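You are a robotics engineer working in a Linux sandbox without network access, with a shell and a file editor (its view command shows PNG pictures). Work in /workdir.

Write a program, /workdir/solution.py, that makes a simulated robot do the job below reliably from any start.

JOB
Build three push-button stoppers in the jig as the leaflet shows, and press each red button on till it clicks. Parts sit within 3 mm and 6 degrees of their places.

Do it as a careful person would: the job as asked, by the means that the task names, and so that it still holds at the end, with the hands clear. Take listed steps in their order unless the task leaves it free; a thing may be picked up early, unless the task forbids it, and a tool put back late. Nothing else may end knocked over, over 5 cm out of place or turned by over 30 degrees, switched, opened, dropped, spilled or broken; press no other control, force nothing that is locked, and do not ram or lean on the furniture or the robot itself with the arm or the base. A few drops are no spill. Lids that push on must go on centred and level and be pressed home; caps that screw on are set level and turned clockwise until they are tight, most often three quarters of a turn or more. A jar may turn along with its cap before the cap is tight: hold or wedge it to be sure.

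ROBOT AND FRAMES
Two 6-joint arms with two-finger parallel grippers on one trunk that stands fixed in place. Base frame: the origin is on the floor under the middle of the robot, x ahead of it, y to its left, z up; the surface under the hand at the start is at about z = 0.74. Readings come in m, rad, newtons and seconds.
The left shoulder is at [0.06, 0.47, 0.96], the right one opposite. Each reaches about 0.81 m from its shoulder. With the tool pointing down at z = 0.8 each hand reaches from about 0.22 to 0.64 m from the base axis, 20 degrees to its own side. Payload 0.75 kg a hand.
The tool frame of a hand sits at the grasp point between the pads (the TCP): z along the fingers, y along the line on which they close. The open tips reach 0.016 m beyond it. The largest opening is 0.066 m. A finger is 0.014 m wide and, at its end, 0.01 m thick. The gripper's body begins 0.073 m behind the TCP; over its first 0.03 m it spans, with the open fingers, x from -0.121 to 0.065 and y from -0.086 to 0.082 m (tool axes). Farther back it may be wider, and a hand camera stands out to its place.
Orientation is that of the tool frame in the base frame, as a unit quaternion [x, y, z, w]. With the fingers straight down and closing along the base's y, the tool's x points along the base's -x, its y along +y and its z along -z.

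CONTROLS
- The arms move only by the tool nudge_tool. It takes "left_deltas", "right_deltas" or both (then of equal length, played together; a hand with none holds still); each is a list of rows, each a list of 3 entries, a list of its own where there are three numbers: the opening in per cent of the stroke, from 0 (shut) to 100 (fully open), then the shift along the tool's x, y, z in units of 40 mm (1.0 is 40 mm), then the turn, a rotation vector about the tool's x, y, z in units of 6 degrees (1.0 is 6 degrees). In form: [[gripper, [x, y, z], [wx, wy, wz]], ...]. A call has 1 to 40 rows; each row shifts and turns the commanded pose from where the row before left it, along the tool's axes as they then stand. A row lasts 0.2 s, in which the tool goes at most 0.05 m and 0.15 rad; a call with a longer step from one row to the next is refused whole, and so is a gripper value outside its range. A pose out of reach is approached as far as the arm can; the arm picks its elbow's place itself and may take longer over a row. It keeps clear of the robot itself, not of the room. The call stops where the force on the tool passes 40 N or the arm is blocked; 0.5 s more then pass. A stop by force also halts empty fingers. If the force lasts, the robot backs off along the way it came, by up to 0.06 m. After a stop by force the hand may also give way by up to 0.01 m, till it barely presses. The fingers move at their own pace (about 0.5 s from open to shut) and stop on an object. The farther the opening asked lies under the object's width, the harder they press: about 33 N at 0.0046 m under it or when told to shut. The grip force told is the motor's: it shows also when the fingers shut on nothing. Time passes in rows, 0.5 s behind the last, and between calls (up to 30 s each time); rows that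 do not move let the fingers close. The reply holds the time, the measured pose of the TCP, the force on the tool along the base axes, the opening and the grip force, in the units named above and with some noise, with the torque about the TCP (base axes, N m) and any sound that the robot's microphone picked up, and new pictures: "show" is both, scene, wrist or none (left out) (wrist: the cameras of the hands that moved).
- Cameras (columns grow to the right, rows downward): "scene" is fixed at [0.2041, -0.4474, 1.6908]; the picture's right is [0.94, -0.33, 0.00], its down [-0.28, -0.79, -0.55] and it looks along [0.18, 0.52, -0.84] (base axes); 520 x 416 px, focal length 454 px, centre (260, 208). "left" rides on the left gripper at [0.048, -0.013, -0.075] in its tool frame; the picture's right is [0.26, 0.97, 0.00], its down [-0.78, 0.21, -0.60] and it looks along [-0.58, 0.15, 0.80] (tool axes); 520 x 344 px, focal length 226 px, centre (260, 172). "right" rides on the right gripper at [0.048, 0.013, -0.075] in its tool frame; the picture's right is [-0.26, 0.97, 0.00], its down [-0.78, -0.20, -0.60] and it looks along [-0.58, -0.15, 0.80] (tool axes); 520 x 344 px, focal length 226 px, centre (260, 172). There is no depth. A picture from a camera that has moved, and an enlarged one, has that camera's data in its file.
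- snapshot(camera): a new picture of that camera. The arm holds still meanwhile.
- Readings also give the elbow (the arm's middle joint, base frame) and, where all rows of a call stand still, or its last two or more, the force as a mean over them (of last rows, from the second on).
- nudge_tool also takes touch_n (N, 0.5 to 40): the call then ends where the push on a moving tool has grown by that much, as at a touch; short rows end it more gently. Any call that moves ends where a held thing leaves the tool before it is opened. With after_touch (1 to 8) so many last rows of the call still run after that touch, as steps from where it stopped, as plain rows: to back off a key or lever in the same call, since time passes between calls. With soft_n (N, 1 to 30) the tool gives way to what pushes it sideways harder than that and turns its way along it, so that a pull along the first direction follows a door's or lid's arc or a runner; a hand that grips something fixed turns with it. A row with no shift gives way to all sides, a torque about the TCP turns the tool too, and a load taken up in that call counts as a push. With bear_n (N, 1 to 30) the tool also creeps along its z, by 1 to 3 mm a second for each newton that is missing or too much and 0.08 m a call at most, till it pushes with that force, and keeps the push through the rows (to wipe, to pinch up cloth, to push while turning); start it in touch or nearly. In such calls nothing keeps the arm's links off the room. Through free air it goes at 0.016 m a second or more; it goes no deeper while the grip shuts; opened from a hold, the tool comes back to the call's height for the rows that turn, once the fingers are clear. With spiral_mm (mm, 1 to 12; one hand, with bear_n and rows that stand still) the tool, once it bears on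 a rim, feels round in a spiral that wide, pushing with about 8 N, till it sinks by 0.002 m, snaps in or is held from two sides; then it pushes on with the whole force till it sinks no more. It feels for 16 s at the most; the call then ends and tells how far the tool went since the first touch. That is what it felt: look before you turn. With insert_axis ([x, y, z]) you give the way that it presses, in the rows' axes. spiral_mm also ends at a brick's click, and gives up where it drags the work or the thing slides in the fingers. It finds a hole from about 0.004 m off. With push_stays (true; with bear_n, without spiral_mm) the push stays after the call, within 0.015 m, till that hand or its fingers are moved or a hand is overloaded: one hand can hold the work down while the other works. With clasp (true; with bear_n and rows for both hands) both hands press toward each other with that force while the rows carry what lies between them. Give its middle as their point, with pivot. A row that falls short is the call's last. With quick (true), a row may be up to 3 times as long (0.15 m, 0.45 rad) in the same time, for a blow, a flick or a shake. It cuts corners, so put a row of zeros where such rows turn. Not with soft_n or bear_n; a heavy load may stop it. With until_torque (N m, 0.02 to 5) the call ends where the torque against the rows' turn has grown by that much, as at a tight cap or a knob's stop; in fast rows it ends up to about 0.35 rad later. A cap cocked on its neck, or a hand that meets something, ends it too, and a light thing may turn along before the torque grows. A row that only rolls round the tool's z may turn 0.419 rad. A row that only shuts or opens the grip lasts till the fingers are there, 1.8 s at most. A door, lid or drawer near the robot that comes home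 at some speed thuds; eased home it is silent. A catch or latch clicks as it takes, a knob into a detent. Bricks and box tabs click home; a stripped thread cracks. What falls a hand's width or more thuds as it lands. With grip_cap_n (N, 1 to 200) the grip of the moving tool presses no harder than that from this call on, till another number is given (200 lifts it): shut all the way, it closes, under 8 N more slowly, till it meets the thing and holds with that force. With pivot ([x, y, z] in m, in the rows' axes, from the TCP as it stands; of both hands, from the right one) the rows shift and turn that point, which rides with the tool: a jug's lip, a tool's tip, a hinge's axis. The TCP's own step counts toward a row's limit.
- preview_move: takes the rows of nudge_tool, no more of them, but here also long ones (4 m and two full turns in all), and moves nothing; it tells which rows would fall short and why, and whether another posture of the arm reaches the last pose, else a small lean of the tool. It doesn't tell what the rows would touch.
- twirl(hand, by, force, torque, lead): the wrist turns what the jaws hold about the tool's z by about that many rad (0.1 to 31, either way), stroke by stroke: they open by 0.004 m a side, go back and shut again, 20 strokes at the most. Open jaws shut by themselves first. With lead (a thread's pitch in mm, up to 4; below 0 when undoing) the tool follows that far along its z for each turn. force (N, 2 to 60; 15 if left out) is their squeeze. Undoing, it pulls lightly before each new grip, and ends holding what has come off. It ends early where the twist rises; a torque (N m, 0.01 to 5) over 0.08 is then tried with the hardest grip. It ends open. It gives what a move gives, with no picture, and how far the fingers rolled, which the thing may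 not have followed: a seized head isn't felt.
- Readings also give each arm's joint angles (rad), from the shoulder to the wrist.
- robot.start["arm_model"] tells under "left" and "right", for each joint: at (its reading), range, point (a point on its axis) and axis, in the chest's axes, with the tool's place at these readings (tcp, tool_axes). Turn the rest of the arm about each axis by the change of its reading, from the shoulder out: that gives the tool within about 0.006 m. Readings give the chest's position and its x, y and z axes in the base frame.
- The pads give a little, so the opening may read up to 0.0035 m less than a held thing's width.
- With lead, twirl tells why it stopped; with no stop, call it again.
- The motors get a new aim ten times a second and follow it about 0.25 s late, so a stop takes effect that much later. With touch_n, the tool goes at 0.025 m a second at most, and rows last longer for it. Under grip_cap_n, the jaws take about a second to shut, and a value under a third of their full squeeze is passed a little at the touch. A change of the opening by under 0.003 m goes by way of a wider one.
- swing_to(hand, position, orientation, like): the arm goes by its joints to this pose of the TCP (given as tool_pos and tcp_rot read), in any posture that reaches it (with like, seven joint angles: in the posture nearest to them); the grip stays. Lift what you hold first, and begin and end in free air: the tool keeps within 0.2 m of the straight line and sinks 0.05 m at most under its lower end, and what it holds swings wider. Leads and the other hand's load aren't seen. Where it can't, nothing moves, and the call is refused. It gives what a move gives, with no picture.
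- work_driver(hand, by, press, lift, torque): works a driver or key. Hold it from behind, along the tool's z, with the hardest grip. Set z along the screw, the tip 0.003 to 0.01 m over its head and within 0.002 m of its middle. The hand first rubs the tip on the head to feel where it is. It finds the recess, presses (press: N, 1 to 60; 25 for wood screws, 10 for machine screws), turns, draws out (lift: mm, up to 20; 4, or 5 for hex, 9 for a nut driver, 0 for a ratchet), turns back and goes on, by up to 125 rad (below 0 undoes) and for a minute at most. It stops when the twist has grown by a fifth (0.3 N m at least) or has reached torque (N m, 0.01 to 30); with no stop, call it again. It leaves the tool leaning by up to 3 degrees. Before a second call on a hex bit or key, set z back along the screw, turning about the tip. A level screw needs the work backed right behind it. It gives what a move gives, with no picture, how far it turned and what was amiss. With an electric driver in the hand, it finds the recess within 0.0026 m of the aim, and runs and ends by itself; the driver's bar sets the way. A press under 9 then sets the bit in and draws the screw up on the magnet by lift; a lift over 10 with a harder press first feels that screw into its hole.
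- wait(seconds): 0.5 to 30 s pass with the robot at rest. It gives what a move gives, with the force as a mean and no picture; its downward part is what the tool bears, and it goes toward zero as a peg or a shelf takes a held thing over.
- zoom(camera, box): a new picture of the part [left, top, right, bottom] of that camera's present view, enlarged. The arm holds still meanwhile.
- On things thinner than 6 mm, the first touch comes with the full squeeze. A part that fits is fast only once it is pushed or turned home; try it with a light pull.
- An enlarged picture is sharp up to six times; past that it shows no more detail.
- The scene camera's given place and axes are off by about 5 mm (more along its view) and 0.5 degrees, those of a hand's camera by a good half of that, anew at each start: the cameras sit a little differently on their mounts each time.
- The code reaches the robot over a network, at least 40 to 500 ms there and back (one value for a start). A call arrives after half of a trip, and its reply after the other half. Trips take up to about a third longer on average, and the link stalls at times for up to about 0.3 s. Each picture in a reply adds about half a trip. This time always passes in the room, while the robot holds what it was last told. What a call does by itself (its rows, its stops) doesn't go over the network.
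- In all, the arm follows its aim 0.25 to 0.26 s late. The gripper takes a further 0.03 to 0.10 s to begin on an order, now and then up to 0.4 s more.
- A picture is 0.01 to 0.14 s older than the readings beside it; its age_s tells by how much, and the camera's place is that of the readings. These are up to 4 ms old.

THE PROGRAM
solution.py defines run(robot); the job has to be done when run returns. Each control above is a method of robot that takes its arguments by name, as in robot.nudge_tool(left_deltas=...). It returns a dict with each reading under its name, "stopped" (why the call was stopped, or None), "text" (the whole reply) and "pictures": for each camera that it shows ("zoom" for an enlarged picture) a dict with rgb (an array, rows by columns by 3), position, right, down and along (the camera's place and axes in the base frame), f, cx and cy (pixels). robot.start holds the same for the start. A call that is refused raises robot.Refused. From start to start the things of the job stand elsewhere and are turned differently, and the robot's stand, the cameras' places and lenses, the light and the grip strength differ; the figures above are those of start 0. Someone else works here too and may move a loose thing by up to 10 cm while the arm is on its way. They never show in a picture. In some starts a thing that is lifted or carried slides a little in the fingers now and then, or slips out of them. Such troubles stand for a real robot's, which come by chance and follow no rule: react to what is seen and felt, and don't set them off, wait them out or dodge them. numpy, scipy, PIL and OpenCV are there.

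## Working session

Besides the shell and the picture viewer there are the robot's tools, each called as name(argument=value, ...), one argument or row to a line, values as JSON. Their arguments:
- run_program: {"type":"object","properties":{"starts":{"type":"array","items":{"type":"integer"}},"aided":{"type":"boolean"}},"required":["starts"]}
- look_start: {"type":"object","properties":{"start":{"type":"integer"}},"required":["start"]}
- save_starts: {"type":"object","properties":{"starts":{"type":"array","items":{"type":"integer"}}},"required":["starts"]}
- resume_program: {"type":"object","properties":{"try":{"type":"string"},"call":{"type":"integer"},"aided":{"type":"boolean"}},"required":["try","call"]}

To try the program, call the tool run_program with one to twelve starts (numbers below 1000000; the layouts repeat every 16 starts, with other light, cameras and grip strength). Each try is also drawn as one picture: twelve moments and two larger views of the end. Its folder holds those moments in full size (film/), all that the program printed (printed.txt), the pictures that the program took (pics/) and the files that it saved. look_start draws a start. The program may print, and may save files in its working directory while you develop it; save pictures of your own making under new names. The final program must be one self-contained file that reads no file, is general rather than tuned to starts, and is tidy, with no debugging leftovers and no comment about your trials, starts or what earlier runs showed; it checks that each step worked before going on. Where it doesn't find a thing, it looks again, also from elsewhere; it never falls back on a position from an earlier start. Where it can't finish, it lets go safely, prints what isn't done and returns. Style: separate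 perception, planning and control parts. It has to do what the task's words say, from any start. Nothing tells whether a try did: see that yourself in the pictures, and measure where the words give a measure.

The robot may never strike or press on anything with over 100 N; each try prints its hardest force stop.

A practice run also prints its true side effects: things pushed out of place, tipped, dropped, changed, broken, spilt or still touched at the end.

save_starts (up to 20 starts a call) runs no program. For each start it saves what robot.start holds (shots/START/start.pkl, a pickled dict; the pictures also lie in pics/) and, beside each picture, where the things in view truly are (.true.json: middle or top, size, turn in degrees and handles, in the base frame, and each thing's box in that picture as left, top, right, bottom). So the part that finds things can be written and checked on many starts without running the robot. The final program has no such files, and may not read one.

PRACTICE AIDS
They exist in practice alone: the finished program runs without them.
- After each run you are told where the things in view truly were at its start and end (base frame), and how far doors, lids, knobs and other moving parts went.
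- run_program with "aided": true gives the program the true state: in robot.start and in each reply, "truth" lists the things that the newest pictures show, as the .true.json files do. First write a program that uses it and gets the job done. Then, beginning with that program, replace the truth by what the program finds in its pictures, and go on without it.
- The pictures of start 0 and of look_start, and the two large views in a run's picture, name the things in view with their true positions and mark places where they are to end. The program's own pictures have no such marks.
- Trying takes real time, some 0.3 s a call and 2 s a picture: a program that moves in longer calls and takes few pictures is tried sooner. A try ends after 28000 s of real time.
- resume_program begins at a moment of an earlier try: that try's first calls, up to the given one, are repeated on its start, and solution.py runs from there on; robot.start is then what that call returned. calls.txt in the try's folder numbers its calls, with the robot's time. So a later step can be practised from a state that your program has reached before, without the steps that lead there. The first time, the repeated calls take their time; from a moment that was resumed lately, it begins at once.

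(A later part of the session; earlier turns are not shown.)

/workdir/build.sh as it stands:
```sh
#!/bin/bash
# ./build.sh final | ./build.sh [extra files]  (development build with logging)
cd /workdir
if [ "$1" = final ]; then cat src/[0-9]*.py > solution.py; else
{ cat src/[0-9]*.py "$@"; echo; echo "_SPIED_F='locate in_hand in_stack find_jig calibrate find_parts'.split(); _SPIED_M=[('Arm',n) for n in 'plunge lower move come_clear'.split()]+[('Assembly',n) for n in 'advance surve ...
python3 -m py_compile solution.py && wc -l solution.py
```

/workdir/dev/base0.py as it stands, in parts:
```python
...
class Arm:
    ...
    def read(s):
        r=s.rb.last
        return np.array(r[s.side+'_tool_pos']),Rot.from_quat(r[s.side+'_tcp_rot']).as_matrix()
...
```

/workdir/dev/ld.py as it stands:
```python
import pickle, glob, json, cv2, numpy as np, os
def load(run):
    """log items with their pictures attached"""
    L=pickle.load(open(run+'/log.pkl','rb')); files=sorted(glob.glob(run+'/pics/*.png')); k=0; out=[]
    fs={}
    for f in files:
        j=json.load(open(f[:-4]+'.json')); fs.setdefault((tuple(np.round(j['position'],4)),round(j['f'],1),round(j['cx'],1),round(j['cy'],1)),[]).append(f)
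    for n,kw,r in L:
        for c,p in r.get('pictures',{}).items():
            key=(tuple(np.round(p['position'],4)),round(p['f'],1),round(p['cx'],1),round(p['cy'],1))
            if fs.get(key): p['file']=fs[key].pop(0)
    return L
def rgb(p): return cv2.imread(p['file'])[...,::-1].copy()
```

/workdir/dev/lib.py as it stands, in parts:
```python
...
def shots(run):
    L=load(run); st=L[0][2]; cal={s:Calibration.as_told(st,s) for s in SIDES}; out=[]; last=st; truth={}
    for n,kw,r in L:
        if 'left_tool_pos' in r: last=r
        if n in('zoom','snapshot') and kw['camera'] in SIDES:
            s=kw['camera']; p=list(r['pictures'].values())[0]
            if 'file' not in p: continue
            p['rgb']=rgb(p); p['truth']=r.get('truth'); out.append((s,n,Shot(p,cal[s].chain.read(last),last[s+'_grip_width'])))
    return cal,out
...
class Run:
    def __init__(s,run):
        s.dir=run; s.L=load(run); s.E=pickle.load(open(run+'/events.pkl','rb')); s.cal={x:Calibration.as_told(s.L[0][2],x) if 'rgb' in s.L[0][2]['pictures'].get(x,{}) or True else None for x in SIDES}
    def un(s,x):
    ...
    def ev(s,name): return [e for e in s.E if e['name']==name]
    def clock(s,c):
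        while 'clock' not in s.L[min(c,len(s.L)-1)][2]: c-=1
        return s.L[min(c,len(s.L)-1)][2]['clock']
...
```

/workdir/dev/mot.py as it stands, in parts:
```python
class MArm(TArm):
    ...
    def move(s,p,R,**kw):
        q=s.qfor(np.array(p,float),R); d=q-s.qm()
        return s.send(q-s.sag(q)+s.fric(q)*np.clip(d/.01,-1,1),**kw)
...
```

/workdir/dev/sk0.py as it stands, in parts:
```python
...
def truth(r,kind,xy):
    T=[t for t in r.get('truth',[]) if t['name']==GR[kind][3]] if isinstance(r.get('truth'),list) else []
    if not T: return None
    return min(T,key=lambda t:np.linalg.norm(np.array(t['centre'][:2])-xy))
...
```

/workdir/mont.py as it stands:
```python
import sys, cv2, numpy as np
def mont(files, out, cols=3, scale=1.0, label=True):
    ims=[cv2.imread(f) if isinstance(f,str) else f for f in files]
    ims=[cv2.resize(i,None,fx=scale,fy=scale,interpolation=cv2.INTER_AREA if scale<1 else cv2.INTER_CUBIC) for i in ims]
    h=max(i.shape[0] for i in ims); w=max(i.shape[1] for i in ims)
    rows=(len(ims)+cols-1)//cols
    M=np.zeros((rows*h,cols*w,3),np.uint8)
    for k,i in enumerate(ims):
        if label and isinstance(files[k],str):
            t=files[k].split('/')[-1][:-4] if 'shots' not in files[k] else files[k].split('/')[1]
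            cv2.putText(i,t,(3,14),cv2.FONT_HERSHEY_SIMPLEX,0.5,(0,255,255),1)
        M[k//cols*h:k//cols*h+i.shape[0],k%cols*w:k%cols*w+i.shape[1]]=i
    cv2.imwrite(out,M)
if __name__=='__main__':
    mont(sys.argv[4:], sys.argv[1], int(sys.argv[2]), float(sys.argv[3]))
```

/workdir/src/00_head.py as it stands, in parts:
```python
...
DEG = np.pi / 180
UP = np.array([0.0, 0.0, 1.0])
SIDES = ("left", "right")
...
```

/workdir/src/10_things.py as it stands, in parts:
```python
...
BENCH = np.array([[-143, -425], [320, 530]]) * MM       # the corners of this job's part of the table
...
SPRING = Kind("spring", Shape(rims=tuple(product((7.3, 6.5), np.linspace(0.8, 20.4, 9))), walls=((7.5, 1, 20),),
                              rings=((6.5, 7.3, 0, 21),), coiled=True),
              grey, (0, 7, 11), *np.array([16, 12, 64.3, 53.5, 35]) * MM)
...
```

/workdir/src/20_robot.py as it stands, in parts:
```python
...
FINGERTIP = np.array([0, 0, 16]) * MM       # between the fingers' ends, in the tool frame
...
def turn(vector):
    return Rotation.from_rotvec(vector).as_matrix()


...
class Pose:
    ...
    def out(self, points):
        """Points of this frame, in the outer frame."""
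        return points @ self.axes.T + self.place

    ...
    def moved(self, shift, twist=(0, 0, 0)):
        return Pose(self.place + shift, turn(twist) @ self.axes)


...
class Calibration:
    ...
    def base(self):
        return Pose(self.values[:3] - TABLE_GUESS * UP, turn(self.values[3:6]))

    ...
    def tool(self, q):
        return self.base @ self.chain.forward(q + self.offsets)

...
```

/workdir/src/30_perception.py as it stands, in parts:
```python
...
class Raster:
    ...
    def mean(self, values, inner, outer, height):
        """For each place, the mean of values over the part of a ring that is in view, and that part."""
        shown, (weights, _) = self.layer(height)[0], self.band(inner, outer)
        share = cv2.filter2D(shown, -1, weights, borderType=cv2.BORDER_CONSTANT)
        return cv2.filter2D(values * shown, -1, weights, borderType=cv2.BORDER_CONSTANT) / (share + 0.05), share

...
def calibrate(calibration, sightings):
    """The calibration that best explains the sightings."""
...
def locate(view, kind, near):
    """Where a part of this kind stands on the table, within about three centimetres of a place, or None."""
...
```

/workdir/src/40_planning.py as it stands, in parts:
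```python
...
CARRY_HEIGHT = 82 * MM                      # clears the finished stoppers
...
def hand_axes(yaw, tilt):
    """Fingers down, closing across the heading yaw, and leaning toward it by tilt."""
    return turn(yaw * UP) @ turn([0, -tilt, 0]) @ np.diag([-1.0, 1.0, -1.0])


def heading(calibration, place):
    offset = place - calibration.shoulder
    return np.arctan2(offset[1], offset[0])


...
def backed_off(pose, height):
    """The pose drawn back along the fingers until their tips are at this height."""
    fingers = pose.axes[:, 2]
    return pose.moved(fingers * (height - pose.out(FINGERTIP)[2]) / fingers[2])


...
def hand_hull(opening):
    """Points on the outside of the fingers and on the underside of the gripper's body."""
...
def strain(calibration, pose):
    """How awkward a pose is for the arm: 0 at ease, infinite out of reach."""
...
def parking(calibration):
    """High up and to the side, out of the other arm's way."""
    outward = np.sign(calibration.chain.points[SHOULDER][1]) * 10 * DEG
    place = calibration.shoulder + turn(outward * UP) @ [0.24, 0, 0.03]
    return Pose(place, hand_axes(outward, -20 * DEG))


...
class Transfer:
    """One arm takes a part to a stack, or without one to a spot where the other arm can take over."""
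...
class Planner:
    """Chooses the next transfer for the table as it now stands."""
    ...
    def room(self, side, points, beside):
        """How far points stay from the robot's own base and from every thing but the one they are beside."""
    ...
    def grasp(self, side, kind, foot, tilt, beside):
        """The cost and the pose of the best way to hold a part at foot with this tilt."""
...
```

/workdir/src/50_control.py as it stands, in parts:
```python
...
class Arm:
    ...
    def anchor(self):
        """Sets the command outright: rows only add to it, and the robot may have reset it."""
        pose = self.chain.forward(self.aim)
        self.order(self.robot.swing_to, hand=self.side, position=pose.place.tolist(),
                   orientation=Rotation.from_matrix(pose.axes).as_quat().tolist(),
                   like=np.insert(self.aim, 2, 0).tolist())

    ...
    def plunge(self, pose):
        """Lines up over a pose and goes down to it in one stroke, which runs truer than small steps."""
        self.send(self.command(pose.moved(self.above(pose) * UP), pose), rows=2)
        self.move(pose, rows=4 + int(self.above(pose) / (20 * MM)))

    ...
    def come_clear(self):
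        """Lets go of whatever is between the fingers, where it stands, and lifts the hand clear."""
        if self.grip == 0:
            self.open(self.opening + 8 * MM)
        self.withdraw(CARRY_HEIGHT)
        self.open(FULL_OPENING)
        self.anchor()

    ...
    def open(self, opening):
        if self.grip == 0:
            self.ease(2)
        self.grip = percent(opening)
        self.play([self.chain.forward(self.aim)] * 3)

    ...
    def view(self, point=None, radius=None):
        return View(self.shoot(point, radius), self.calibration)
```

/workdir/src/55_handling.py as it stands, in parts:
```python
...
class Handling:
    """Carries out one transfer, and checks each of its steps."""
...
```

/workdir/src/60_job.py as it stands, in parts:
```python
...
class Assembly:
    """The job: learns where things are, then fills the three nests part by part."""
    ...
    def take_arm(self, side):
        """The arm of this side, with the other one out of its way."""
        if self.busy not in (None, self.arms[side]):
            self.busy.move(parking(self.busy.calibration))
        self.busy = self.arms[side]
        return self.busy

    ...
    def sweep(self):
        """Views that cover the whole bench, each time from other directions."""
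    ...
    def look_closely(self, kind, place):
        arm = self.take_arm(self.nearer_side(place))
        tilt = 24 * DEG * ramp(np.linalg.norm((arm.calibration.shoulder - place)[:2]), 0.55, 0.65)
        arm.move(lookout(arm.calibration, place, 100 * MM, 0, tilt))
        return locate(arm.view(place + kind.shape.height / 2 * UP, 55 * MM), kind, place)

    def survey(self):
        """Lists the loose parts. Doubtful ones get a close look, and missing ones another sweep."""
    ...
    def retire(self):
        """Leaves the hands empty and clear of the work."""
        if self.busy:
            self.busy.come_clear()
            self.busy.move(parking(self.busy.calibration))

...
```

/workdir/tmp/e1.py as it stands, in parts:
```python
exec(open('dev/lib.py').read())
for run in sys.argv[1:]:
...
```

```bash
cd /workdir && python3 tmp/e1.py runs/030_start*; cat > tmp/d1.py <<'EOF'
# parts that moved on the table while not held
exec(open('dev/lib.py').read())
for run in sys.argv[1:]:
    if not os.path.exists(run+'/events.pkl'): continue
    R=Run(run)
    for o in R.ev('pick'):
        if 'err' not in o: continue
        w=R.un(o['args'][0])[1]; k=w.part.kind; side=w.side
        c=[replace(R.cal[side],values=e['args'][0][4]) for e in R.ev('move') if e['args'][0][1]==side][-1]
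        print(run[5:],k.name,'planned',(w.part.place*1e3).round(),o['err'][9:50])
        for i in range(o['call']-1,o['end']+3):
            n,kw,r=R.L[i]; T=[t for t in R.truth(i,k) if np.linalg.norm(t[0]-w.part.place)<.11]
            print('  ',i,n[:5],R.clock(i),(c.tool(c.chain.read(r)).out(FINGERTIP)*1e3).round() if side+'_tool_pos' in r else '',[((p*1e3).round().tolist(),t) for p,t in T])
EOF
python3 tmp/d1.py runs/030_start43 runs/030_start50 runs/028_start22 runs/027_start9
```

```text
030_start43 vaR vaL5 vaL20 seL5 seL20 seR15 boR boR15 boL28@255[a body is not where it was'] boL20 spR spR spR15 buR buR buR15 
030_start46 vaL vaL vaL seL seL seL boL boL boL5 spR10 spL20 spL24 buL buL5@380[P] buL20 
030_start47 vaL vaL15 vaL32 seL seR seL15 boR boR boR10 spR spR spL28 buR buR buR15 
030_start48 vaL vaL10 vaL28 seL seL seL15 boL boR10 boL10 spR spR15 spR32 buR@343[P] buR15 buL32 
030_start49 vaL vaL20 vaR24 seL seL10 seL32 boR boR boL spR spR-5 spR5 buR buR buR5 
030_start50 vaL@73[a valve is not where it was] vaL vaL vaL seL seL seL boR boL boL15 spR spR15 spL28 buL-5 buR-10 buR15 
030_start51 vaL vaL vaL10 seL seL seL10 boR boL boL10 spR spL spR10 buR buL buR10 
030_start59 vaR vaL5 vaL20 seL5 seL20 seR15 boR boR15 boL28 spR spR spR15 buR buR buR10 
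030_start43 body planned [202. 165.   0.] a body is not where it was')
   254 nudge 474.9 [-151.  574.  239.] [([200.0, 165.0, 0.0], 0)]
   255 nudge 480.1 [180. 178.  83.] [([162.0, 224.0, -1.0], 3)]
   256 swing 481.0 [181. 177.  83.] [([150.0, 242.0, 0.0], 0)]
   257 zoom 481.0  [([150.0, 242.0, 0.0], 0)]
   258 nudge 482.7 [181. 177.  83.] [([150.0, 242.0, 0.0], 0)]
   259 swing 483.6 [181. 177.  83.] [([150.0, 242.0, 0.0], 0)]
   260 nudge 490.1 [-67. 163. 191.] [([150.0, 242.0, 0.0], 0)]
030_start50 valve planned [192. 133.   0.] a valve is not where it was')
   72 nudge 213.8 [-52. 417. 235.] [([192.0, 134.0, 0.0], 0)]
   73 nudge 218.3 [194. 131.  80.] [([182.0, 71.0, 0.0], 0)]
   74 swing 219.4 [193. 131.  80.] [([182.0, 71.0, 0.0], 0)]
   75 zoom 219.4  [([182.0, 71.0, 0.0], 0)]
   76 nudge 221.3 [192. 132.  80.] [([182.0, 71.0, 0.0], 0)]
   77 nudge 223.0 [192. 132.  81.] [([182.0, 71.0, 0.0], 0)]
   78 swing 224.1 [193. 132.  81.] [([182.0, 71.0, 0.0], 0)]
028_start22 seal planned [ 28. 196.   0.] there is no seal in the fingers')
   132 nudge 298.1 [-152.  522.  235.] [([28.0, 197.0, 0.0], 0)]
   133 nudge 302.4 [ 29. 194.  82.] [([28.0, 197.0, 0.0], 0)]
   134 swing 303.2 [ 30. 193.  82.] [([28.0, 197.0, 0.0], 0)]
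   135 zoom 303.2  [([28.0, 197.0, 0.0], 0)]
   136 nudge 305.0 [ 28. 195.  32.] [([32.0, 198.0, 0.0], 0)]
   137 nudge 306.1 [ 28. 196.  31.] [([68.0, 210.0, 0.0], 0)]
   138 nudge 307.8 [ 30. 195.   7.] [([68.0, 210.0, 0.0], 0)]
   139 nudge 309.9 [ 29. 197.   6.] [([68.0, 210.0, 0.0], 0)]
   140 nudge 311.2 [ 29. 195.   6.] [([68.0, 210.0, 0.0], 0)]
   141 nudge 312.9 [ 29. 196.  81.] [([68.0, 210.0, 0.0], 0)]
   142 nudge 314.5 [ 30. 195.  83.] [([68.0, 210.0, 0.0], 0)]
027_start9 body planned [ -50. -192.    0.] there is no body in the fingers')
   224 zoom 587.8  [([-50.0, -191.0, 0.0], 0)]
   225 nudge 595.5 [ -50. -191.   82.] [([-50.0, -191.0, 0.0], 0)]
   226 swing 597.2 [ -50. -191.   82.] [([-50.0, -191.0, 0.0], 0)]
   227 zoom 597.2  [([-50.0, -191.0, 0.0], 0)]
   228 nudge 600.8 [ -48. -191.   49.] [([-115.0, -173.0, 0.0], 0)]
   229 nudge 602.7 [ -49. -191.   49.] [([-115.0, -173.0, 0.0], 0)]
   230 nudge 605.2 [ -49. -191.   24.] [([-115.0, -173.0, 0.0], 0)]
   231 nudge 610.5 [ -51. -191.   22.] [([-115.0, -173.0, 0.0], 0)]
   232 nudge 612.7 [ -52. -192.   22.] [([-115.0, -173.0, 0.0], 0)]
   233 nudge 615.2 [ -53. -192.   82.] [([-115.0, -173.0, 0.0], 0)]
   234 nudge 617.6 [ -52. -192.   83.] [([-115.0, -173.0, 0.0], 0)]
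```

```bash
cd /workdir && cat > tmp/probe.py <<'EOF'
def main(rb):
    def tell(r, tag):
        print(tag, r.get('clock'), r.get('right_tool_pos'), [(t['centre'], t['tilt']) for t in r.get('truth') or [] if 'spring' in t['name'] and t['centre'][2] < .76])
    tell(rb.start, 'start')
    tell(rb.snapshot(camera='right'), 'snap')
    for _ in range(4):
        tell(rb.wait(seconds=0.5), 'wait')
    tell(rb.snapshot(camera='right'), 'snap')
    tell(rb.snapshot(camera='scene'), 'snap')
EOF
./build.sh tmp/probe.py
```

```text
1485 solution.py
```

resume_program(
  try="runs/029_start43",
  call=281,
  aided=true,
)

```text
start 43: the program ran to its end; ended at 519 s after 7 calls; force stops 0; side effects: none; picture: runs/031_start43/film.png
truly, at the start (base frame, m): stopper valve middle [0.541, 0.138, 0.765], turned 98.0 degrees; valve seal middle [0.446, 0.271, 0.746], turned -103.0 degrees; stopper body middle [0.64, 0.105, 0.76], turned -45.0 degrees; button spring middle [0.375, -0.257, 0.751], turned 173.0 degrees; stopper valve middle [0.333, -0.041, 0.765], turned -99.0 degrees; valve seal middle [0.356, 0.216, 0.746], turned -44.0 degrees; stopper body middle [0.607, -0.315, 0.76], turned 146.0 degrees; button spring middle [0.362, -0.114, 0.751], turned -172.0 degrees; stopper valve middle [0.588, 0.221, 0.765], turned 26.0 degrees; valve seal middle [0.515, -0.033, 0.746], turned 36.0 degrees; stopper body middle [0.586, -0.123, 0.76], turned -34.0 degrees; button spring middle [0.418, -0.35, 0.751], turned 169.0 degrees; push button middle [0.423, -0.258, 0.746], turned -37.0 degrees; push button middle [0.342, -0.207, 0.746], turned 122.0 degrees; push button middle [0.348, -0.365, 0.746], turned -105.0 degrees
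truly, at the end (base frame, m): stopper valve middle [0.441, -0.06, 0.779], turned 77.0 degrees; valve seal middle [0.44, -0.06, 0.764], turned -99.0 degrees; stopper body middle [0.441, 0.026, 0.781], turned -62.0 degrees; button spring middle [0.375, -0.257, 0.751], turned 173.0 degrees; stopper valve middle [0.44, -0.145, 0.779], turned -116.0 degrees; valve seal middle [0.441, 0.025, 0.764], turned -53.0 degrees; stopper body middle [0.441, -0.06, 0.781], turned 178.0 degrees; button spring middle [0.362, -0.114, 0.751], turned -172.0 degrees; stopper valve middle [0.441, 0.025, 0.779], turned 2.0 degrees; valve seal middle [0.44, -0.144, 0.764], turned 33.0 degrees; stopper body middle [0.44, -0.144, 0.781], turned -27.0 degrees; button spring middle [0.331, -0.307, 0.747], turned -116.0 degrees; push button middle [0.423, -0.258, 0.746], turned -37.0 degrees; push button middle [0.342, -0.207, 0.746], turned 122.0 degrees; push button middle [0.348, -0.365, 0.746], turned -105.0 degrees; ribbed pressure screw middle [0.375, 0.515, 0.753], turned -90.0 degrees
start 513.1 [0.4198, -0.3492, 0.794] [([0.375, -0.257, 0.751], 0), ([0.362, -0.114, 0.751], 0), ([0.353, -0.317, 0.747], 90)]
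snap None None [([0.375, -0.257, 0.751], 0), ([0.362, -0.114, 0.751], 0), ([0.353, -0.317, 0.747], 90)]
wait 514.6 [0.4197, -0.3495, 0.7933] [([0.375, -0.257, 0.751], 0), ([0.362, -0.114, 0.751], 0), ([0.331, -0.307, 0.747], 90)]
wait 515.8 [0.4195, -0.3496, 0.7931] [([0.375, -0.257, 0.751], 0), ([0.362, -0.114, 0.751], 0), ([0.331, -0.307, 0.747], 90)]
wait 516.9 [0.4194, -0.3497, 0.793] [([0.375, -0.257, 0.751], 0), ([0.362, -0.114, 0.751], 0), ([0.331, -0.307, 0.747], 90)]
wait 518.1 [0.4192, -0.3498, 0.7928] [([0.375, -0.257, 0.751], 0), ([0.362, -0.114, 0.751], 0), ([0.331, -0.307, 0.747], 90)]
snap None None [([0.375, -0.257, 0.751], 0), ([0.362, -0.114, 0.751], 0), ([0.331, -0.307, 0.747], 90)]
snap None None [([0.375, -0.257, 0.751], 0), ([0.362, -0.114, 0.751], 0), ([0.331, -0.307, 0.747], 90)]
calls 8 real 7 cpu 1
```

```bash
cd /workdir; ls runs/031_start43/pics; cat dev/mont.py; python3 - <<'EOF'
import cv2,glob,numpy as np
f=sorted(glob.glob('/workdir/runs/031_start43/pics/*.png'))
ims=[cv2.imread(x) for x in f[-2:]]
ims=[cv2.resize(i,(int(i.shape[1]*620/i.shape[0]),620),interpolation=cv2.INTER_CUBIC) for i in ims]
cv2.imwrite('/workdir/tmp/a.png',np.hstack(ims))
EOF
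```

```text
325_right.json
325_right.png
330_right.json
330_right.png
331_scene.json
331_scene.pngcat: dev/mont.py: No such file or directory
```

View /workdir/tmp/a.png

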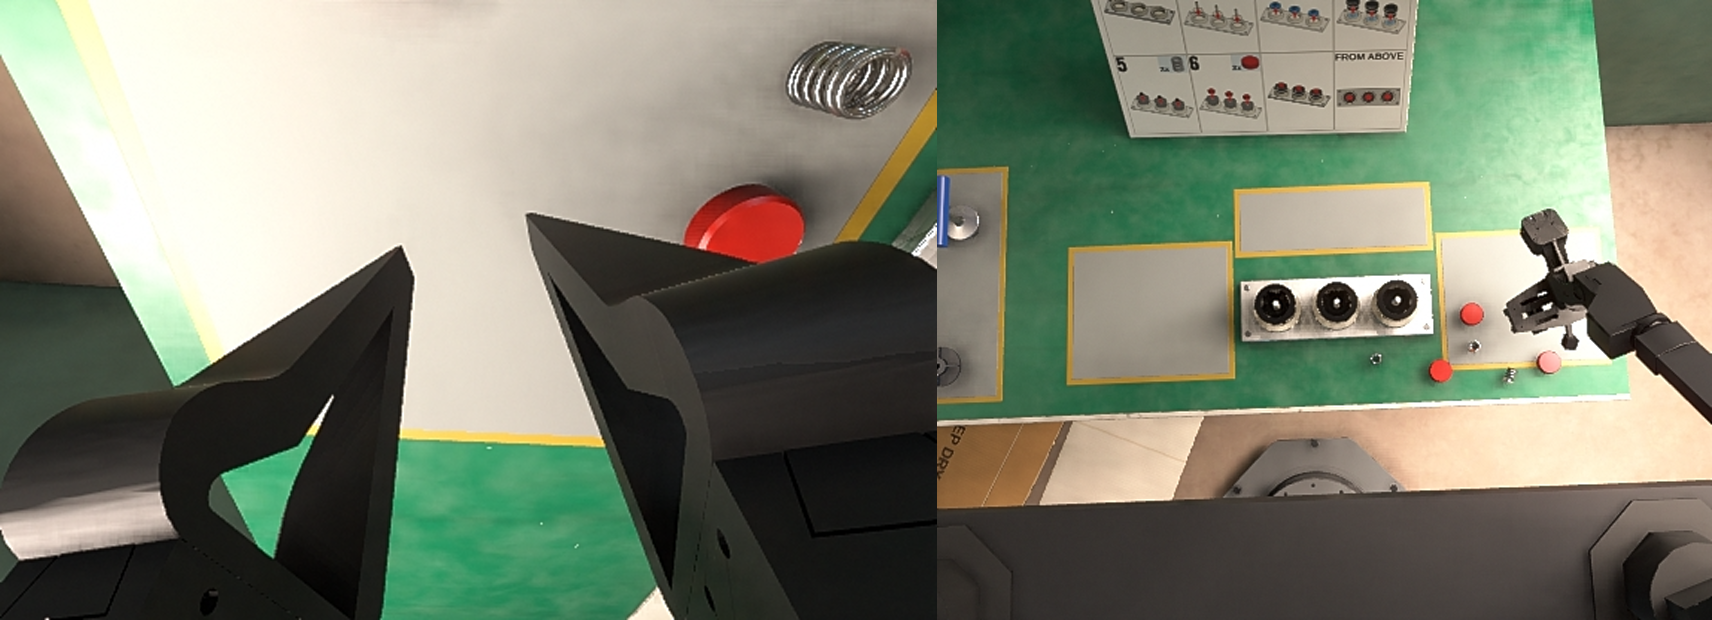

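```bash
cd /workdir && cat > dev/knock.py <<'EOF'
def knock(A, rng):
    for arm in A.arms.values():
        arm.anchor(); arm.move(parking(arm.calibration))
    for side in SIDES: A.calibrate(side)
    A.survey()
    for part in [p for p in A.parts if p.kind is SPRING]:
        P = Planner({s: a.calibration for s, a in A.arms.items()}, A.parts, A.stacks)
        opts = [(P.grasp(s, SPRING, part.place, t, part), s) for s in SIDES for t in np.array([0, 10, 20, 32]) * DEG]
        (cost, pose), side = min(opts, key=lambda o: o[0][0])
        ds = [turn(a * UP)[:, 0] for a in rng.uniform(0, 6.28, 12)]
        d = max(ds[:4], key=lambda d: min(P.room(side, np.array([part.place + s * d + .012 * UP]), part) for s in (-.03, .03, .05)) - 9 * np.any(np.abs(part.place[:2] + .08 * d[:2] - BENCH.mean(0)) > np.ptp(BENCH, axis=0) / 2))
        arm = A.take_arm(side); arm.grip = 0.0
        arm.move(pose.moved(-.024 * d + .07 * UP)); arm.anchor(); arm.plunge(pose.moved(-.024 * d + .003 * UP))
        arm.move(pose.moved(.0 * d + .003 * UP), rows=6)
        arm.move(pose.moved(-.01 * d + .07 * UP)); arm.grip = 100.0
EOF
cat > tmp/main_lying.py <<'EOF'
def main(rb):
    A = Assembly(rb); rng = np.random.default_rng(int(rb.start['left_tool_pos'][0] * 1e4))
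    knock(A, rng)
    A.sweep()
    T = [t for t in rb.snapshot(camera='scene')['truth'] if 'spring' in t['name']]
    print([(t['centre'], t['tilt']) for t in T])
    for t in T:
        c = A.arms['right'].calibration; place = c.base.out(np.array(t['centre'])) * [1, 1, 0]
        for _ in range(3):
            try: A.look_closely(SPRING, place + np.r_[rng.uniform(-.012, .012, 2), 0])
            except Setback as e: print(e)
        arm = A.busy
        for tilt in (-28, 45):
            for yaw in rng.uniform(-1.5, 1.5, 6):
                pose = backed_off(Pose(place, hand_axes(heading(arm.calibration, place) + yaw, tilt * DEG)), CARRY_HEIGHT)
                if strain(arm.calibration, pose) < 3:
                    arm.grip = 50.0; arm.move(pose); locate(arm.view(place + .008 * UP, .055), SPRING, place); break
        arm.grip = 100.0
    A.sweep()
    A.retire()
EOF
./build.sh dev/knock.py tmp/main_lying.py
```

```text
1511 solution.py
```

run_program(
  starts=[1,3,6,10,13,30],
  aided=true,
)

```text
start 1: the program ran to its end; ended at 428 s after 182 calls; force stops 0; side effects: none; picture: runs/032_start1/film.png
truly, at the start (base frame, m): stopper valve middle [0.479, 0.325, 0.765], turned 140.0 degrees; valve seal middle [0.503, 0.127, 0.746], turned 171.0 degrees; stopper body middle [0.311, 0.159, 0.76], turned -26.0 degrees; button spring middle [0.465, -0.046, 0.751], turned -4.0 degrees; stopper valve middle [0.499, 0.039, 0.765], turned -38.0 degrees; valve seal middle [0.421, 0.18, 0.746], turned -168.0 degrees; stopper body middle [0.499, -0.131, 0.76], turned 119.0 degrees; button spring middle [0.281, -0.117, 0.751], turned -113.0 degrees; stopper valve middle [0.574, 0.068, 0.765], turned 108.0 degrees; valve seal middle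 [0.332, 0.31, 0.746], turned -133.0 degrees; stopper body middle [0.528, -0.382, 0.76], turned -159.0 degrees; button spring middle [0.271, -0.347, 0.751], turned -24.0 degrees; push button middle [0.452, -0.289, 0.746], turned -95.0 degrees; push button middle [0.4, -0.426, 0.746], turned 117.0 degrees; push button middle [0.335, -0.307, 0.746], turned -124.0 degrees; blue handled key middle [0.54, 0.495, 0.779], turned 0.0 degrees
truly, at the end (base frame, m): stopper valve middle [0.479, 0.325, 0.765], turned 140.0 degrees; valve seal middle [0.503, 0.127, 0.746], turned 171.0 degrees; stopper body middle [0.311, 0.159, 0.76], turned -26.0 degrees; stopper valve middle [0.499, 0.039, 0.765], turned -38.0 degrees; stopper body middle [0.499, -0.131, 0.76], turned 119.0 degrees; stopper valve middle [0.574, 0.068, 0.765], turned 108.0 degrees; valve seal middle [0.332, 0.31, 0.746], turned -133.0 degrees; stopper body middle [0.528, -0.382, 0.76], turned -159.0 degrees; button spring middle [0.286, -0.359, 0.751], turned -29.0 degrees; push button middle [0.452, -0.289, 0.746], turned -95.0 degrees; push button middle [0.4, -0.426, 0.746], turned 117.0 degrees; push button middle [0.335, -0.307, 0.746], turned -124.0 degrees; blue handled key middle [0.54, 0.495, 0.779], turned 0.0 degrees
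[([0.47, -0.063, 0.751], 0), ([0.277, -0.129, 0.751], 0), ([0.286, -0.359, 0.751], 0)]
calls 183 real 454 cpu 50

start 3: the program ran to its end; ended at 519 s after 190 calls; force stops 0; side effects: none; picture: runs/032_start3/film.png
truly, at the start (base frame, m): stopper valve middle [0.268, 0.215, 0.765], turned 121.0 degrees; valve seal middle [0.328, 0.319, 0.746], turned 58.0 degrees; stopper body middle [0.5, 0.028, 0.76], turned 75.0 degrees; button spring middle [0.294, -0.188, 0.751], turned 165.0 degrees; stopper valve middle [0.613, 0.359, 0.765], turned 157.0 degrees; valve seal middle [0.491, 0.178, 0.746], turned 65.0 degrees; stopper body middle [0.442, -0.154, 0.76], turned -104.0 degrees; button spring middle [0.444, -0.236, 0.751], turned 160.0 degrees; stopper valve middle [0.336, 0.476, 0.765], turned 36.0 degrees; valve seal middle [0.413, 0.247, 0.746], turned 101.0 degrees; stopper body middle [0.316, 0.123, 0.76], turned 111.0 degrees; button spring middle [0.261, -0.078, 0.751], turned 163.0 degrees; push button middle [0.569, -0.127, 0.746], turned -152.0 degrees; push button middle [0.299, 0.039, 0.746], turned 120.0 degrees; push button middle [0.367, -0.243, 0.746], turned 77.0 degrees
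truly, at the end (base frame, m): stopper valve middle [0.268, 0.215, 0.765], turned 121.0 degrees; valve seal middle [0.328, 0.319, 0.746], turned 58.0 degrees; stopper body middle [0.5, 0.028, 0.76], turned 75.0 degrees; button spring middle [0.287, -0.17, 0.751], turned 173.0 degrees; stopper valve middle [0.613, 0.359, 0.765], turned 157.0 degrees; valve seal middle [0.491, 0.178, 0.746], turned 65.0 degrees; stopper body middle [0.442, -0.154, 0.76], turned -104.0 degrees; button spring middle [0.44, -0.25, 0.751], turned 146.0 degrees; stopper valve middle [0.336, 0.476, 0.765], turned 36.0 degrees; valve seal middle [0.413, 0.247, 0.746], turned 101.0 degrees; stopper body middle [0.316, 0.123, 0.76], turned 111.0 degrees; button spring middle [0.256, -0.093, 0.751], turned 155.0 degrees; push button middle [0.569, -0.127, 0.746], turned -152.0 degrees; push button middle [0.299, 0.039, 0.746], turned 120.0 degrees; push button middle [0.367, -0.243, 0.746], turned 77.0 degrees; ribbed pressure screw middle [0.325, 0.615, 0.753], turned -90.0 degrees
[([0.287, -0.17, 0.751], 0), ([0.44, -0.25, 0.751], 0), ([0.256, -0.093, 0.751], 0)]
calls 191 real 494 cpu 52

start 6: the program ran to its end; ended at 457 s after 184 calls; force stops 0; side effects: none; picture: runs/032_start6/film.png
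truly, at the start (base frame, m): stopper valve middle [0.423, 0.26, 0.765], turned -169.0 degrees; valve seal middle [0.468, 0.187, 0.746], turned 84.0 degrees; stopper body middle [0.551, 0.039, 0.76], turned 84.0 degrees; button spring middle [0.617, -0.225, 0.751], turned 176.0 degrees; stopper valve middle [0.34, 0.158, 0.765], turned -149.0 degrees; valve seal middle [0.345, -0.026, 0.746], turned -59.0 degrees; stopper body middle [0.565, -0.055, 0.76], turned -130.0 degrees; button spring middle [0.562, -0.301, 0.751], turned 14.0 degrees; stopper valve middle [0.441, 0.346, 0.765], turned -70.0 degrees; valve seal middle [0.591, 0.138, 0.746], turned -45.0 degrees; stopper body middle [0.583, -0.16, 0.76], turned 7.0 degrees; button spring middle [0.468, -0.252, 0.751], turned -69.0 degrees; push button middle [0.502, -0.177, 0.746], turned 27.0 degrees; push button middle [0.41, -0.313, 0.746], turned 161.0 degrees; push button middle [0.376, -0.14, 0.746], turned 155.0 degrees
truly, at the end (base frame, m): stopper valve middle [0.423, 0.26, 0.765], turned -169.0 degrees; valve seal middle [0.468, 0.187, 0.746], turned 84.0 degrees; stopper body middle [0.551, 0.039, 0.76], turned 84.0 degrees; button spring middle [0.63, -0.214, 0.751], turned 178.0 degrees; stopper valve middle [0.34, 0.158, 0.765], turned -149.0 degrees; valve seal middle [0.345, -0.026, 0.746], turned -59.0 degrees; stopper body middle [0.565, -0.055, 0.76], turned -130.0 degrees; button spring middle [0.575, -0.298, 0.751], turned 17.0 degrees; stopper valve middle [0.441, 0.346, 0.765], turned -70.0 degrees; valve seal middle [0.591, 0.138, 0.746], turned -45.0 degrees; stopper body middle [0.583, -0.16, 0.76], turned 7.0 degrees; button spring middle [0.479, -0.248, 0.751], turned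 -64.0 degrees; push button middle [0.502, -0.177, 0.746], turned 27.0 degrees; push button middle [0.41, -0.313, 0.746], turned 161.0 degrees; push button middle [0.376, -0.14, 0.746], turned 155.0 degrees; blue handled key middle [0.59, 0.545, 0.779], turned 0.0 degrees
[([0.63, -0.214, 0.751], 0), ([0.575, -0.298, 0.751], 0), ([0.479, -0.248, 0.751], 0)]
calls 185 real 463 cpu 50

start 10: the program ran to its end; ended at 479 s after 186 calls; force stops 0; side effects: none; picture: runs/032_start10/film.png
truly, at the start (base frame, m): stopper valve middle [0.341, 0.061, 0.765], turned -159.0 degrees; valve seal middle [0.529, 0.181, 0.746], turned 81.0 degrees; stopper body middle [0.568, 0.055, 0.76], turned 98.0 degrees; button spring middle [0.487, -0.272, 0.751], turned -69.0 degrees; stopper valve middle [0.444, 0.187, 0.765], turned -99.0 degrees; valve seal middle [0.343, -0.019, 0.746], turned 165.0 degrees; stopper body middle [0.633, 0.203, 0.76], turned 48.0 degrees; button spring middle [0.333, -0.181, 0.751], turned 178.0 degrees; stopper valve middle [0.486, 0.368, 0.765], turned -110.0 degrees; valve seal middle [0.344, 0.212, 0.746], turned -91.0 degrees; stopper body middle [0.535, -0.172, 0.76], turned 64.0 degrees; button spring middle [0.62, -0.133, 0.751], turned -136.0 degrees; push button middle [0.562, -0.09, 0.746], turned 85.0 degrees; push button middle [0.458, -0.364, 0.746], turned 7.0 degrees; push button middle [0.414, -0.205, 0.746], turned 35.0 degrees
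truly, at the end (base frame, m): stopper valve middle [0.341, 0.061, 0.765], turned -159.0 degrees; valve seal middle [0.529, 0.181, 0.746], turned 81.0 degrees; stopper body middle [0.568, 0.055, 0.76], turned 98.0 degrees; button spring middle [0.477, -0.276, 0.751], turned -66.0 degrees; stopper valve middle [0.444, 0.187, 0.765], turned -99.0 degrees; valve seal middle [0.343, -0.019, 0.746], turned 165.0 degrees; stopper body middle [0.633, 0.203, 0.76], turned 48.0 degrees; stopper valve middle [0.486, 0.368, 0.765], turned -110.0 degrees; valve seal middle [0.344, 0.212, 0.746], turned -91.0 degrees; stopper body middle [0.535, -0.172, 0.76], turned 64.0 degrees; button spring middle [0.632, -0.119, 0.751], turned -131.0 degrees; push button middle [0.562, -0.09, 0.746], turned 85.0 degrees; push button middle [0.458, -0.364, 0.746], turned 7.0 degrees; push button middle [0.414, -0.205, 0.746], turned 35.0 degrees; ribbed pressure screw middle [0.375, 0.565, 0.753], turned -90.0 degrees; screw base middle [0.42, 0.69, 0.758], turned -90.0 degrees
[([0.477, -0.276, 0.751], 0), ([0.343, -0.167, 0.751], 0), ([0.632, -0.119, 0.751], 0)]
calls 187 real 468 cpu 52

start 13: the program ran to its end; ended at 468 s after 188 calls; force stops 0; side effects: none; picture: runs/032_start13/film.png
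truly, at the start (base frame, m): stopper valve middle [0.421, 0.362, 0.765], turned -53.0 degrees; valve seal middle [0.402, 0.286, 0.746], turned 0.0 degrees; stopper body middle [0.51, 0.058, 0.76], turned -33.0 degrees; button spring middle [0.459, -0.169, 0.751], turned -173.0 degrees; stopper valve middle [0.351, 0.195, 0.765], turned 163.0 degrees; valve seal middle [0.293, 0.107, 0.746], turned 140.0 degrees; stopper body middle [0.336, -0.286, 0.76], turned 59.0 degrees; button spring middle [0.509, -0.185, 0.751], turned 51.0 degrees; stopper valve middle [0.279, 0.191, 0.765], turned -84.0 degrees; valve seal middle [0.483, -0.035, 0.746], turned -83.0 degrees; stopper body middle [0.297, -0.124, 0.76], turned 51.0 degrees; button spring middle [0.475, -0.305, 0.751], turned -43.0 degrees; push button middle [0.291, 0.028, 0.746], turned 119.0 degrees; push button middle [0.422, -0.258, 0.746], turned 6.0 degrees; push button middle [0.596, -0.32, 0.746], turned 1.0 degrees; leaflet middle [0.737, -0.043, 0.873], turned -100.0 degrees
truly, at the end (base frame, m): stopper valve middle [0.421, 0.362, 0.765], turned -53.0 degrees; valve seal middle [0.402, 0.286, 0.746], turned 0.0 degrees; stopper body middle [0.51, 0.058, 0.76], turned -33.0 degrees; button spring middle [0.468, -0.151, 0.751], turned -168.0 degrees; stopper valve middle [0.351, 0.195, 0.765], turned 163.0 degrees; valve seal middle [0.293, 0.107, 0.746], turned 140.0 degrees; stopper body middle [0.336, -0.286, 0.76], turned 59.0 degrees; button spring middle [0.515, -0.201, 0.751], turned 66.0 degrees; stopper valve middle [0.279, 0.191, 0.765], turned -84.0 degrees; valve seal middle [0.483, -0.035, 0.746], turned -83.0 degrees; stopper body middle [0.297, -0.124, 0.76], turned 51.0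 degrees; button spring middle [0.479, -0.286, 0.751], turned -37.0 degrees; push button middle [0.291, 0.028, 0.746], turned 119.0 degrees; push button middle [0.422, -0.258, 0.746], turned 6.0 degrees; push button middle [0.596, -0.32, 0.746], turned 1.0 degrees; ribbed pressure screw middle [0.325, 0.515, 0.753], turned -90.0 degrees
[([0.468, -0.151, 0.751], 0), ([0.515, -0.201, 0.751], 0), ([0.479, -0.286, 0.751], 0)]
calls 189 real 466 cpu 52

start 30: the program ran to its end; ended at 524 s after 203 calls; force stops 0; side effects: none; picture: runs/032_start30/film.png
truly, at the start (base frame, m): stopper valve middle [0.274, 0.46, 0.765], turned 149.0 degrees; valve seal middle [0.54, 0.277, 0.746], turned 22.0 degrees; stopper body middle [0.314, 0.252, 0.76], turned -138.0 degrees; button spring middle [0.504, -0.087, 0.751], turned 104.0 degrees; stopper valve middle [0.314, 0.548, 0.765], turned 151.0 degrees; valve seal middle [0.493, 0.589, 0.746], turned -128.0 degrees; stopper body middle [0.478, 0.389, 0.76], turned -81.0 degrees; button spring middle [0.298, -0.147, 0.751], turned 60.0 degrees; stopper valve middle [0.541, 0.194, 0.765], turned -137.0 degrees; valve seal middle [0.44, 0.479, 0.746], turned -115.0 degrees; stopper body middle [0.633, 0.341, 0.76], turned 168.0 degrees; button spring middle [0.359, -0.107, 0.751], turned 1.0 degrees; push button middle [0.324, -0.046, 0.746], turned -29.0 degrees; push button middle [0.53, 0.032, 0.746], turned 64.0 degrees; push button middle [0.265, 0.118, 0.746], turned 158.0 degrees; ribbed pressure screw middle [0.325, 0.715, 0.753], turned -90.0 degrees
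truly, at the end (base frame, m): stopper valve middle [0.274, 0.46, 0.765], turned 149.0 degrees; valve seal middle [0.54, 0.277, 0.746], turned 22.0 degrees; stopper body middle [0.314, 0.252, 0.76], turned -138.0 degrees; button spring middle [0.523, -0.082, 0.751], turned 116.0 degrees; stopper valve middle [0.314, 0.548, 0.765], turned 151.0 degrees; valve seal middle [0.493, 0.589, 0.746], turned -128.0 degrees; stopper body middle [0.478, 0.389, 0.76], turned -81.0 degrees; button spring middle [0.3, -0.161, 0.751], turned 44.0 degrees; stopper valve middle [0.541, 0.194, 0.765], turned -137.0 degrees; valve seal middle [0.44, 0.479, 0.746], turned -115.0 degrees; stopper body middle [0.633, 0.341, 0.76], turned 168.0 degrees; button spring middle [0.371, -0.09, 0.747], turned -36.0 degrees; push button middle [0.324, -0.046, 0.746], turned -29.0 degrees; push button middle [0.53, 0.032, 0.746], turned 64.0 degrees; push button middle [0.265, 0.118, 0.746], turned 158.0 degrees; ribbed pressure screw middle [0.325, 0.715, 0.753], turned -90.0 degrees
[([0.523, -0.082, 0.751], 0), ([0.3, -0.161, 0.751], 0), ([0.371, -0.09, 0.747], 90)]
calls 204 real 520 cpu 58
```

```bash
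cd /workdir && cat > tmp/main_lying.py <<'EOF'
def main(rb):
    A = Assembly(rb); rng = np.random.default_rng(int(rb.start['left_tool_pos'][0] * 1e4))
    knock(A, rng)
    A.sweep()
    T = [t for t in rb.snapshot(camera='scene')['truth'] if 'spring' in t['name']]
    print([(t['centre'], t['tilt']) for t in T])
    for t in T:
        c = A.arms['right'].calibration; place = c.base.out(np.array(t['centre'])) * [1, 1, 0]
        for _ in range(2):
            try: A.look_closely(SPRING, place + np.r_[rng.uniform(-.012, .012, 2), 0])
            except Setback as e: print(e)
        arm = A.busy
        for tilt in (-28, 45):
            for yaw in rng.uniform(-1.5, 1.5, 6):
                pose = backed_off(Pose(place, hand_axes(heading(arm.calibration, place) + yaw, tilt * DEG)), CARRY_HEIGHT)
                if strain(arm.calibration, pose) < 3:
                    arm.grip = 50.0; arm.move(pose); locate(arm.view(place + .008 * UP, .055), SPRING, place); break
        arm.grip = 100.0
    A.sweep()
    A.retire()
EOF
cat > dev/knock.py <<'EOF'
def lay_down(A, part, rng):
    P = Planner({s: a.calibration for s, a in A.arms.items()}, A.parts, A.stacks); opts = []
    for side in SIDES:
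        c = A.arms[side].calibration
        for t0, t1 in ((0, 55), (-15, 45), (20, -32), (28, -28), (-25, 35)):
            cost, pick = P.grasp(side, SPRING, part.place, t0 * DEG, part)
            for _ in range(25):
                spot = part.place + np.r_[rng.uniform(-.06, .06, 2), 0]
                axes = hand_axes(heading(c, spot) + rng.uniform(-1.6, 1.6), t1 * DEG)
                put = Pose(spot + .012 * UP - axes @ FINGERTIP, axes)
                if cost < 20 and np.all(np.abs(spot[:2] - BENCH.mean(0)) < np.ptp(BENCH, axis=0) / 2 - .03) and P.room(side, put.out(hand_hull(.032)), part) > .006 and P.room(side, spot[None], part) > .025 and strain(c, put) + strain(c, backed_off(put, CARRY_HEIGHT)) < 4:
                    opts.append((side, pick, put, spot))
    if not opts: return
    side, pick, put, spot = opts[rng.integers(len(opts))]; arm = A.take_arm(side)
    H = Handling(arm, Transfer(0, side, part, pick, put, spot))
    taken = H.pick(); arm.move(taken.moved(CARRY_HEIGHT * UP), rows=7); arm.move(put.moved(.08 * UP)); arm.anchor(); arm.plunge(put); arm.open(.03); arm.come_clear(); part.place = spot


def knock(A, rng):
    for arm in A.arms.values():
        arm.anchor(); arm.move(parking(arm.calibration))
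    for side in SIDES: A.calibrate(side)
    A.survey()
    for part in [p for p in A.parts if p.kind is SPRING]:
        try: lay_down(A, part, rng)
        except Setback as e: print('knock', e); A.busy.come_clear()
EOF
./build.sh dev/knock.py tmp/main_lying.py
```

```text
1522 solution.py
```

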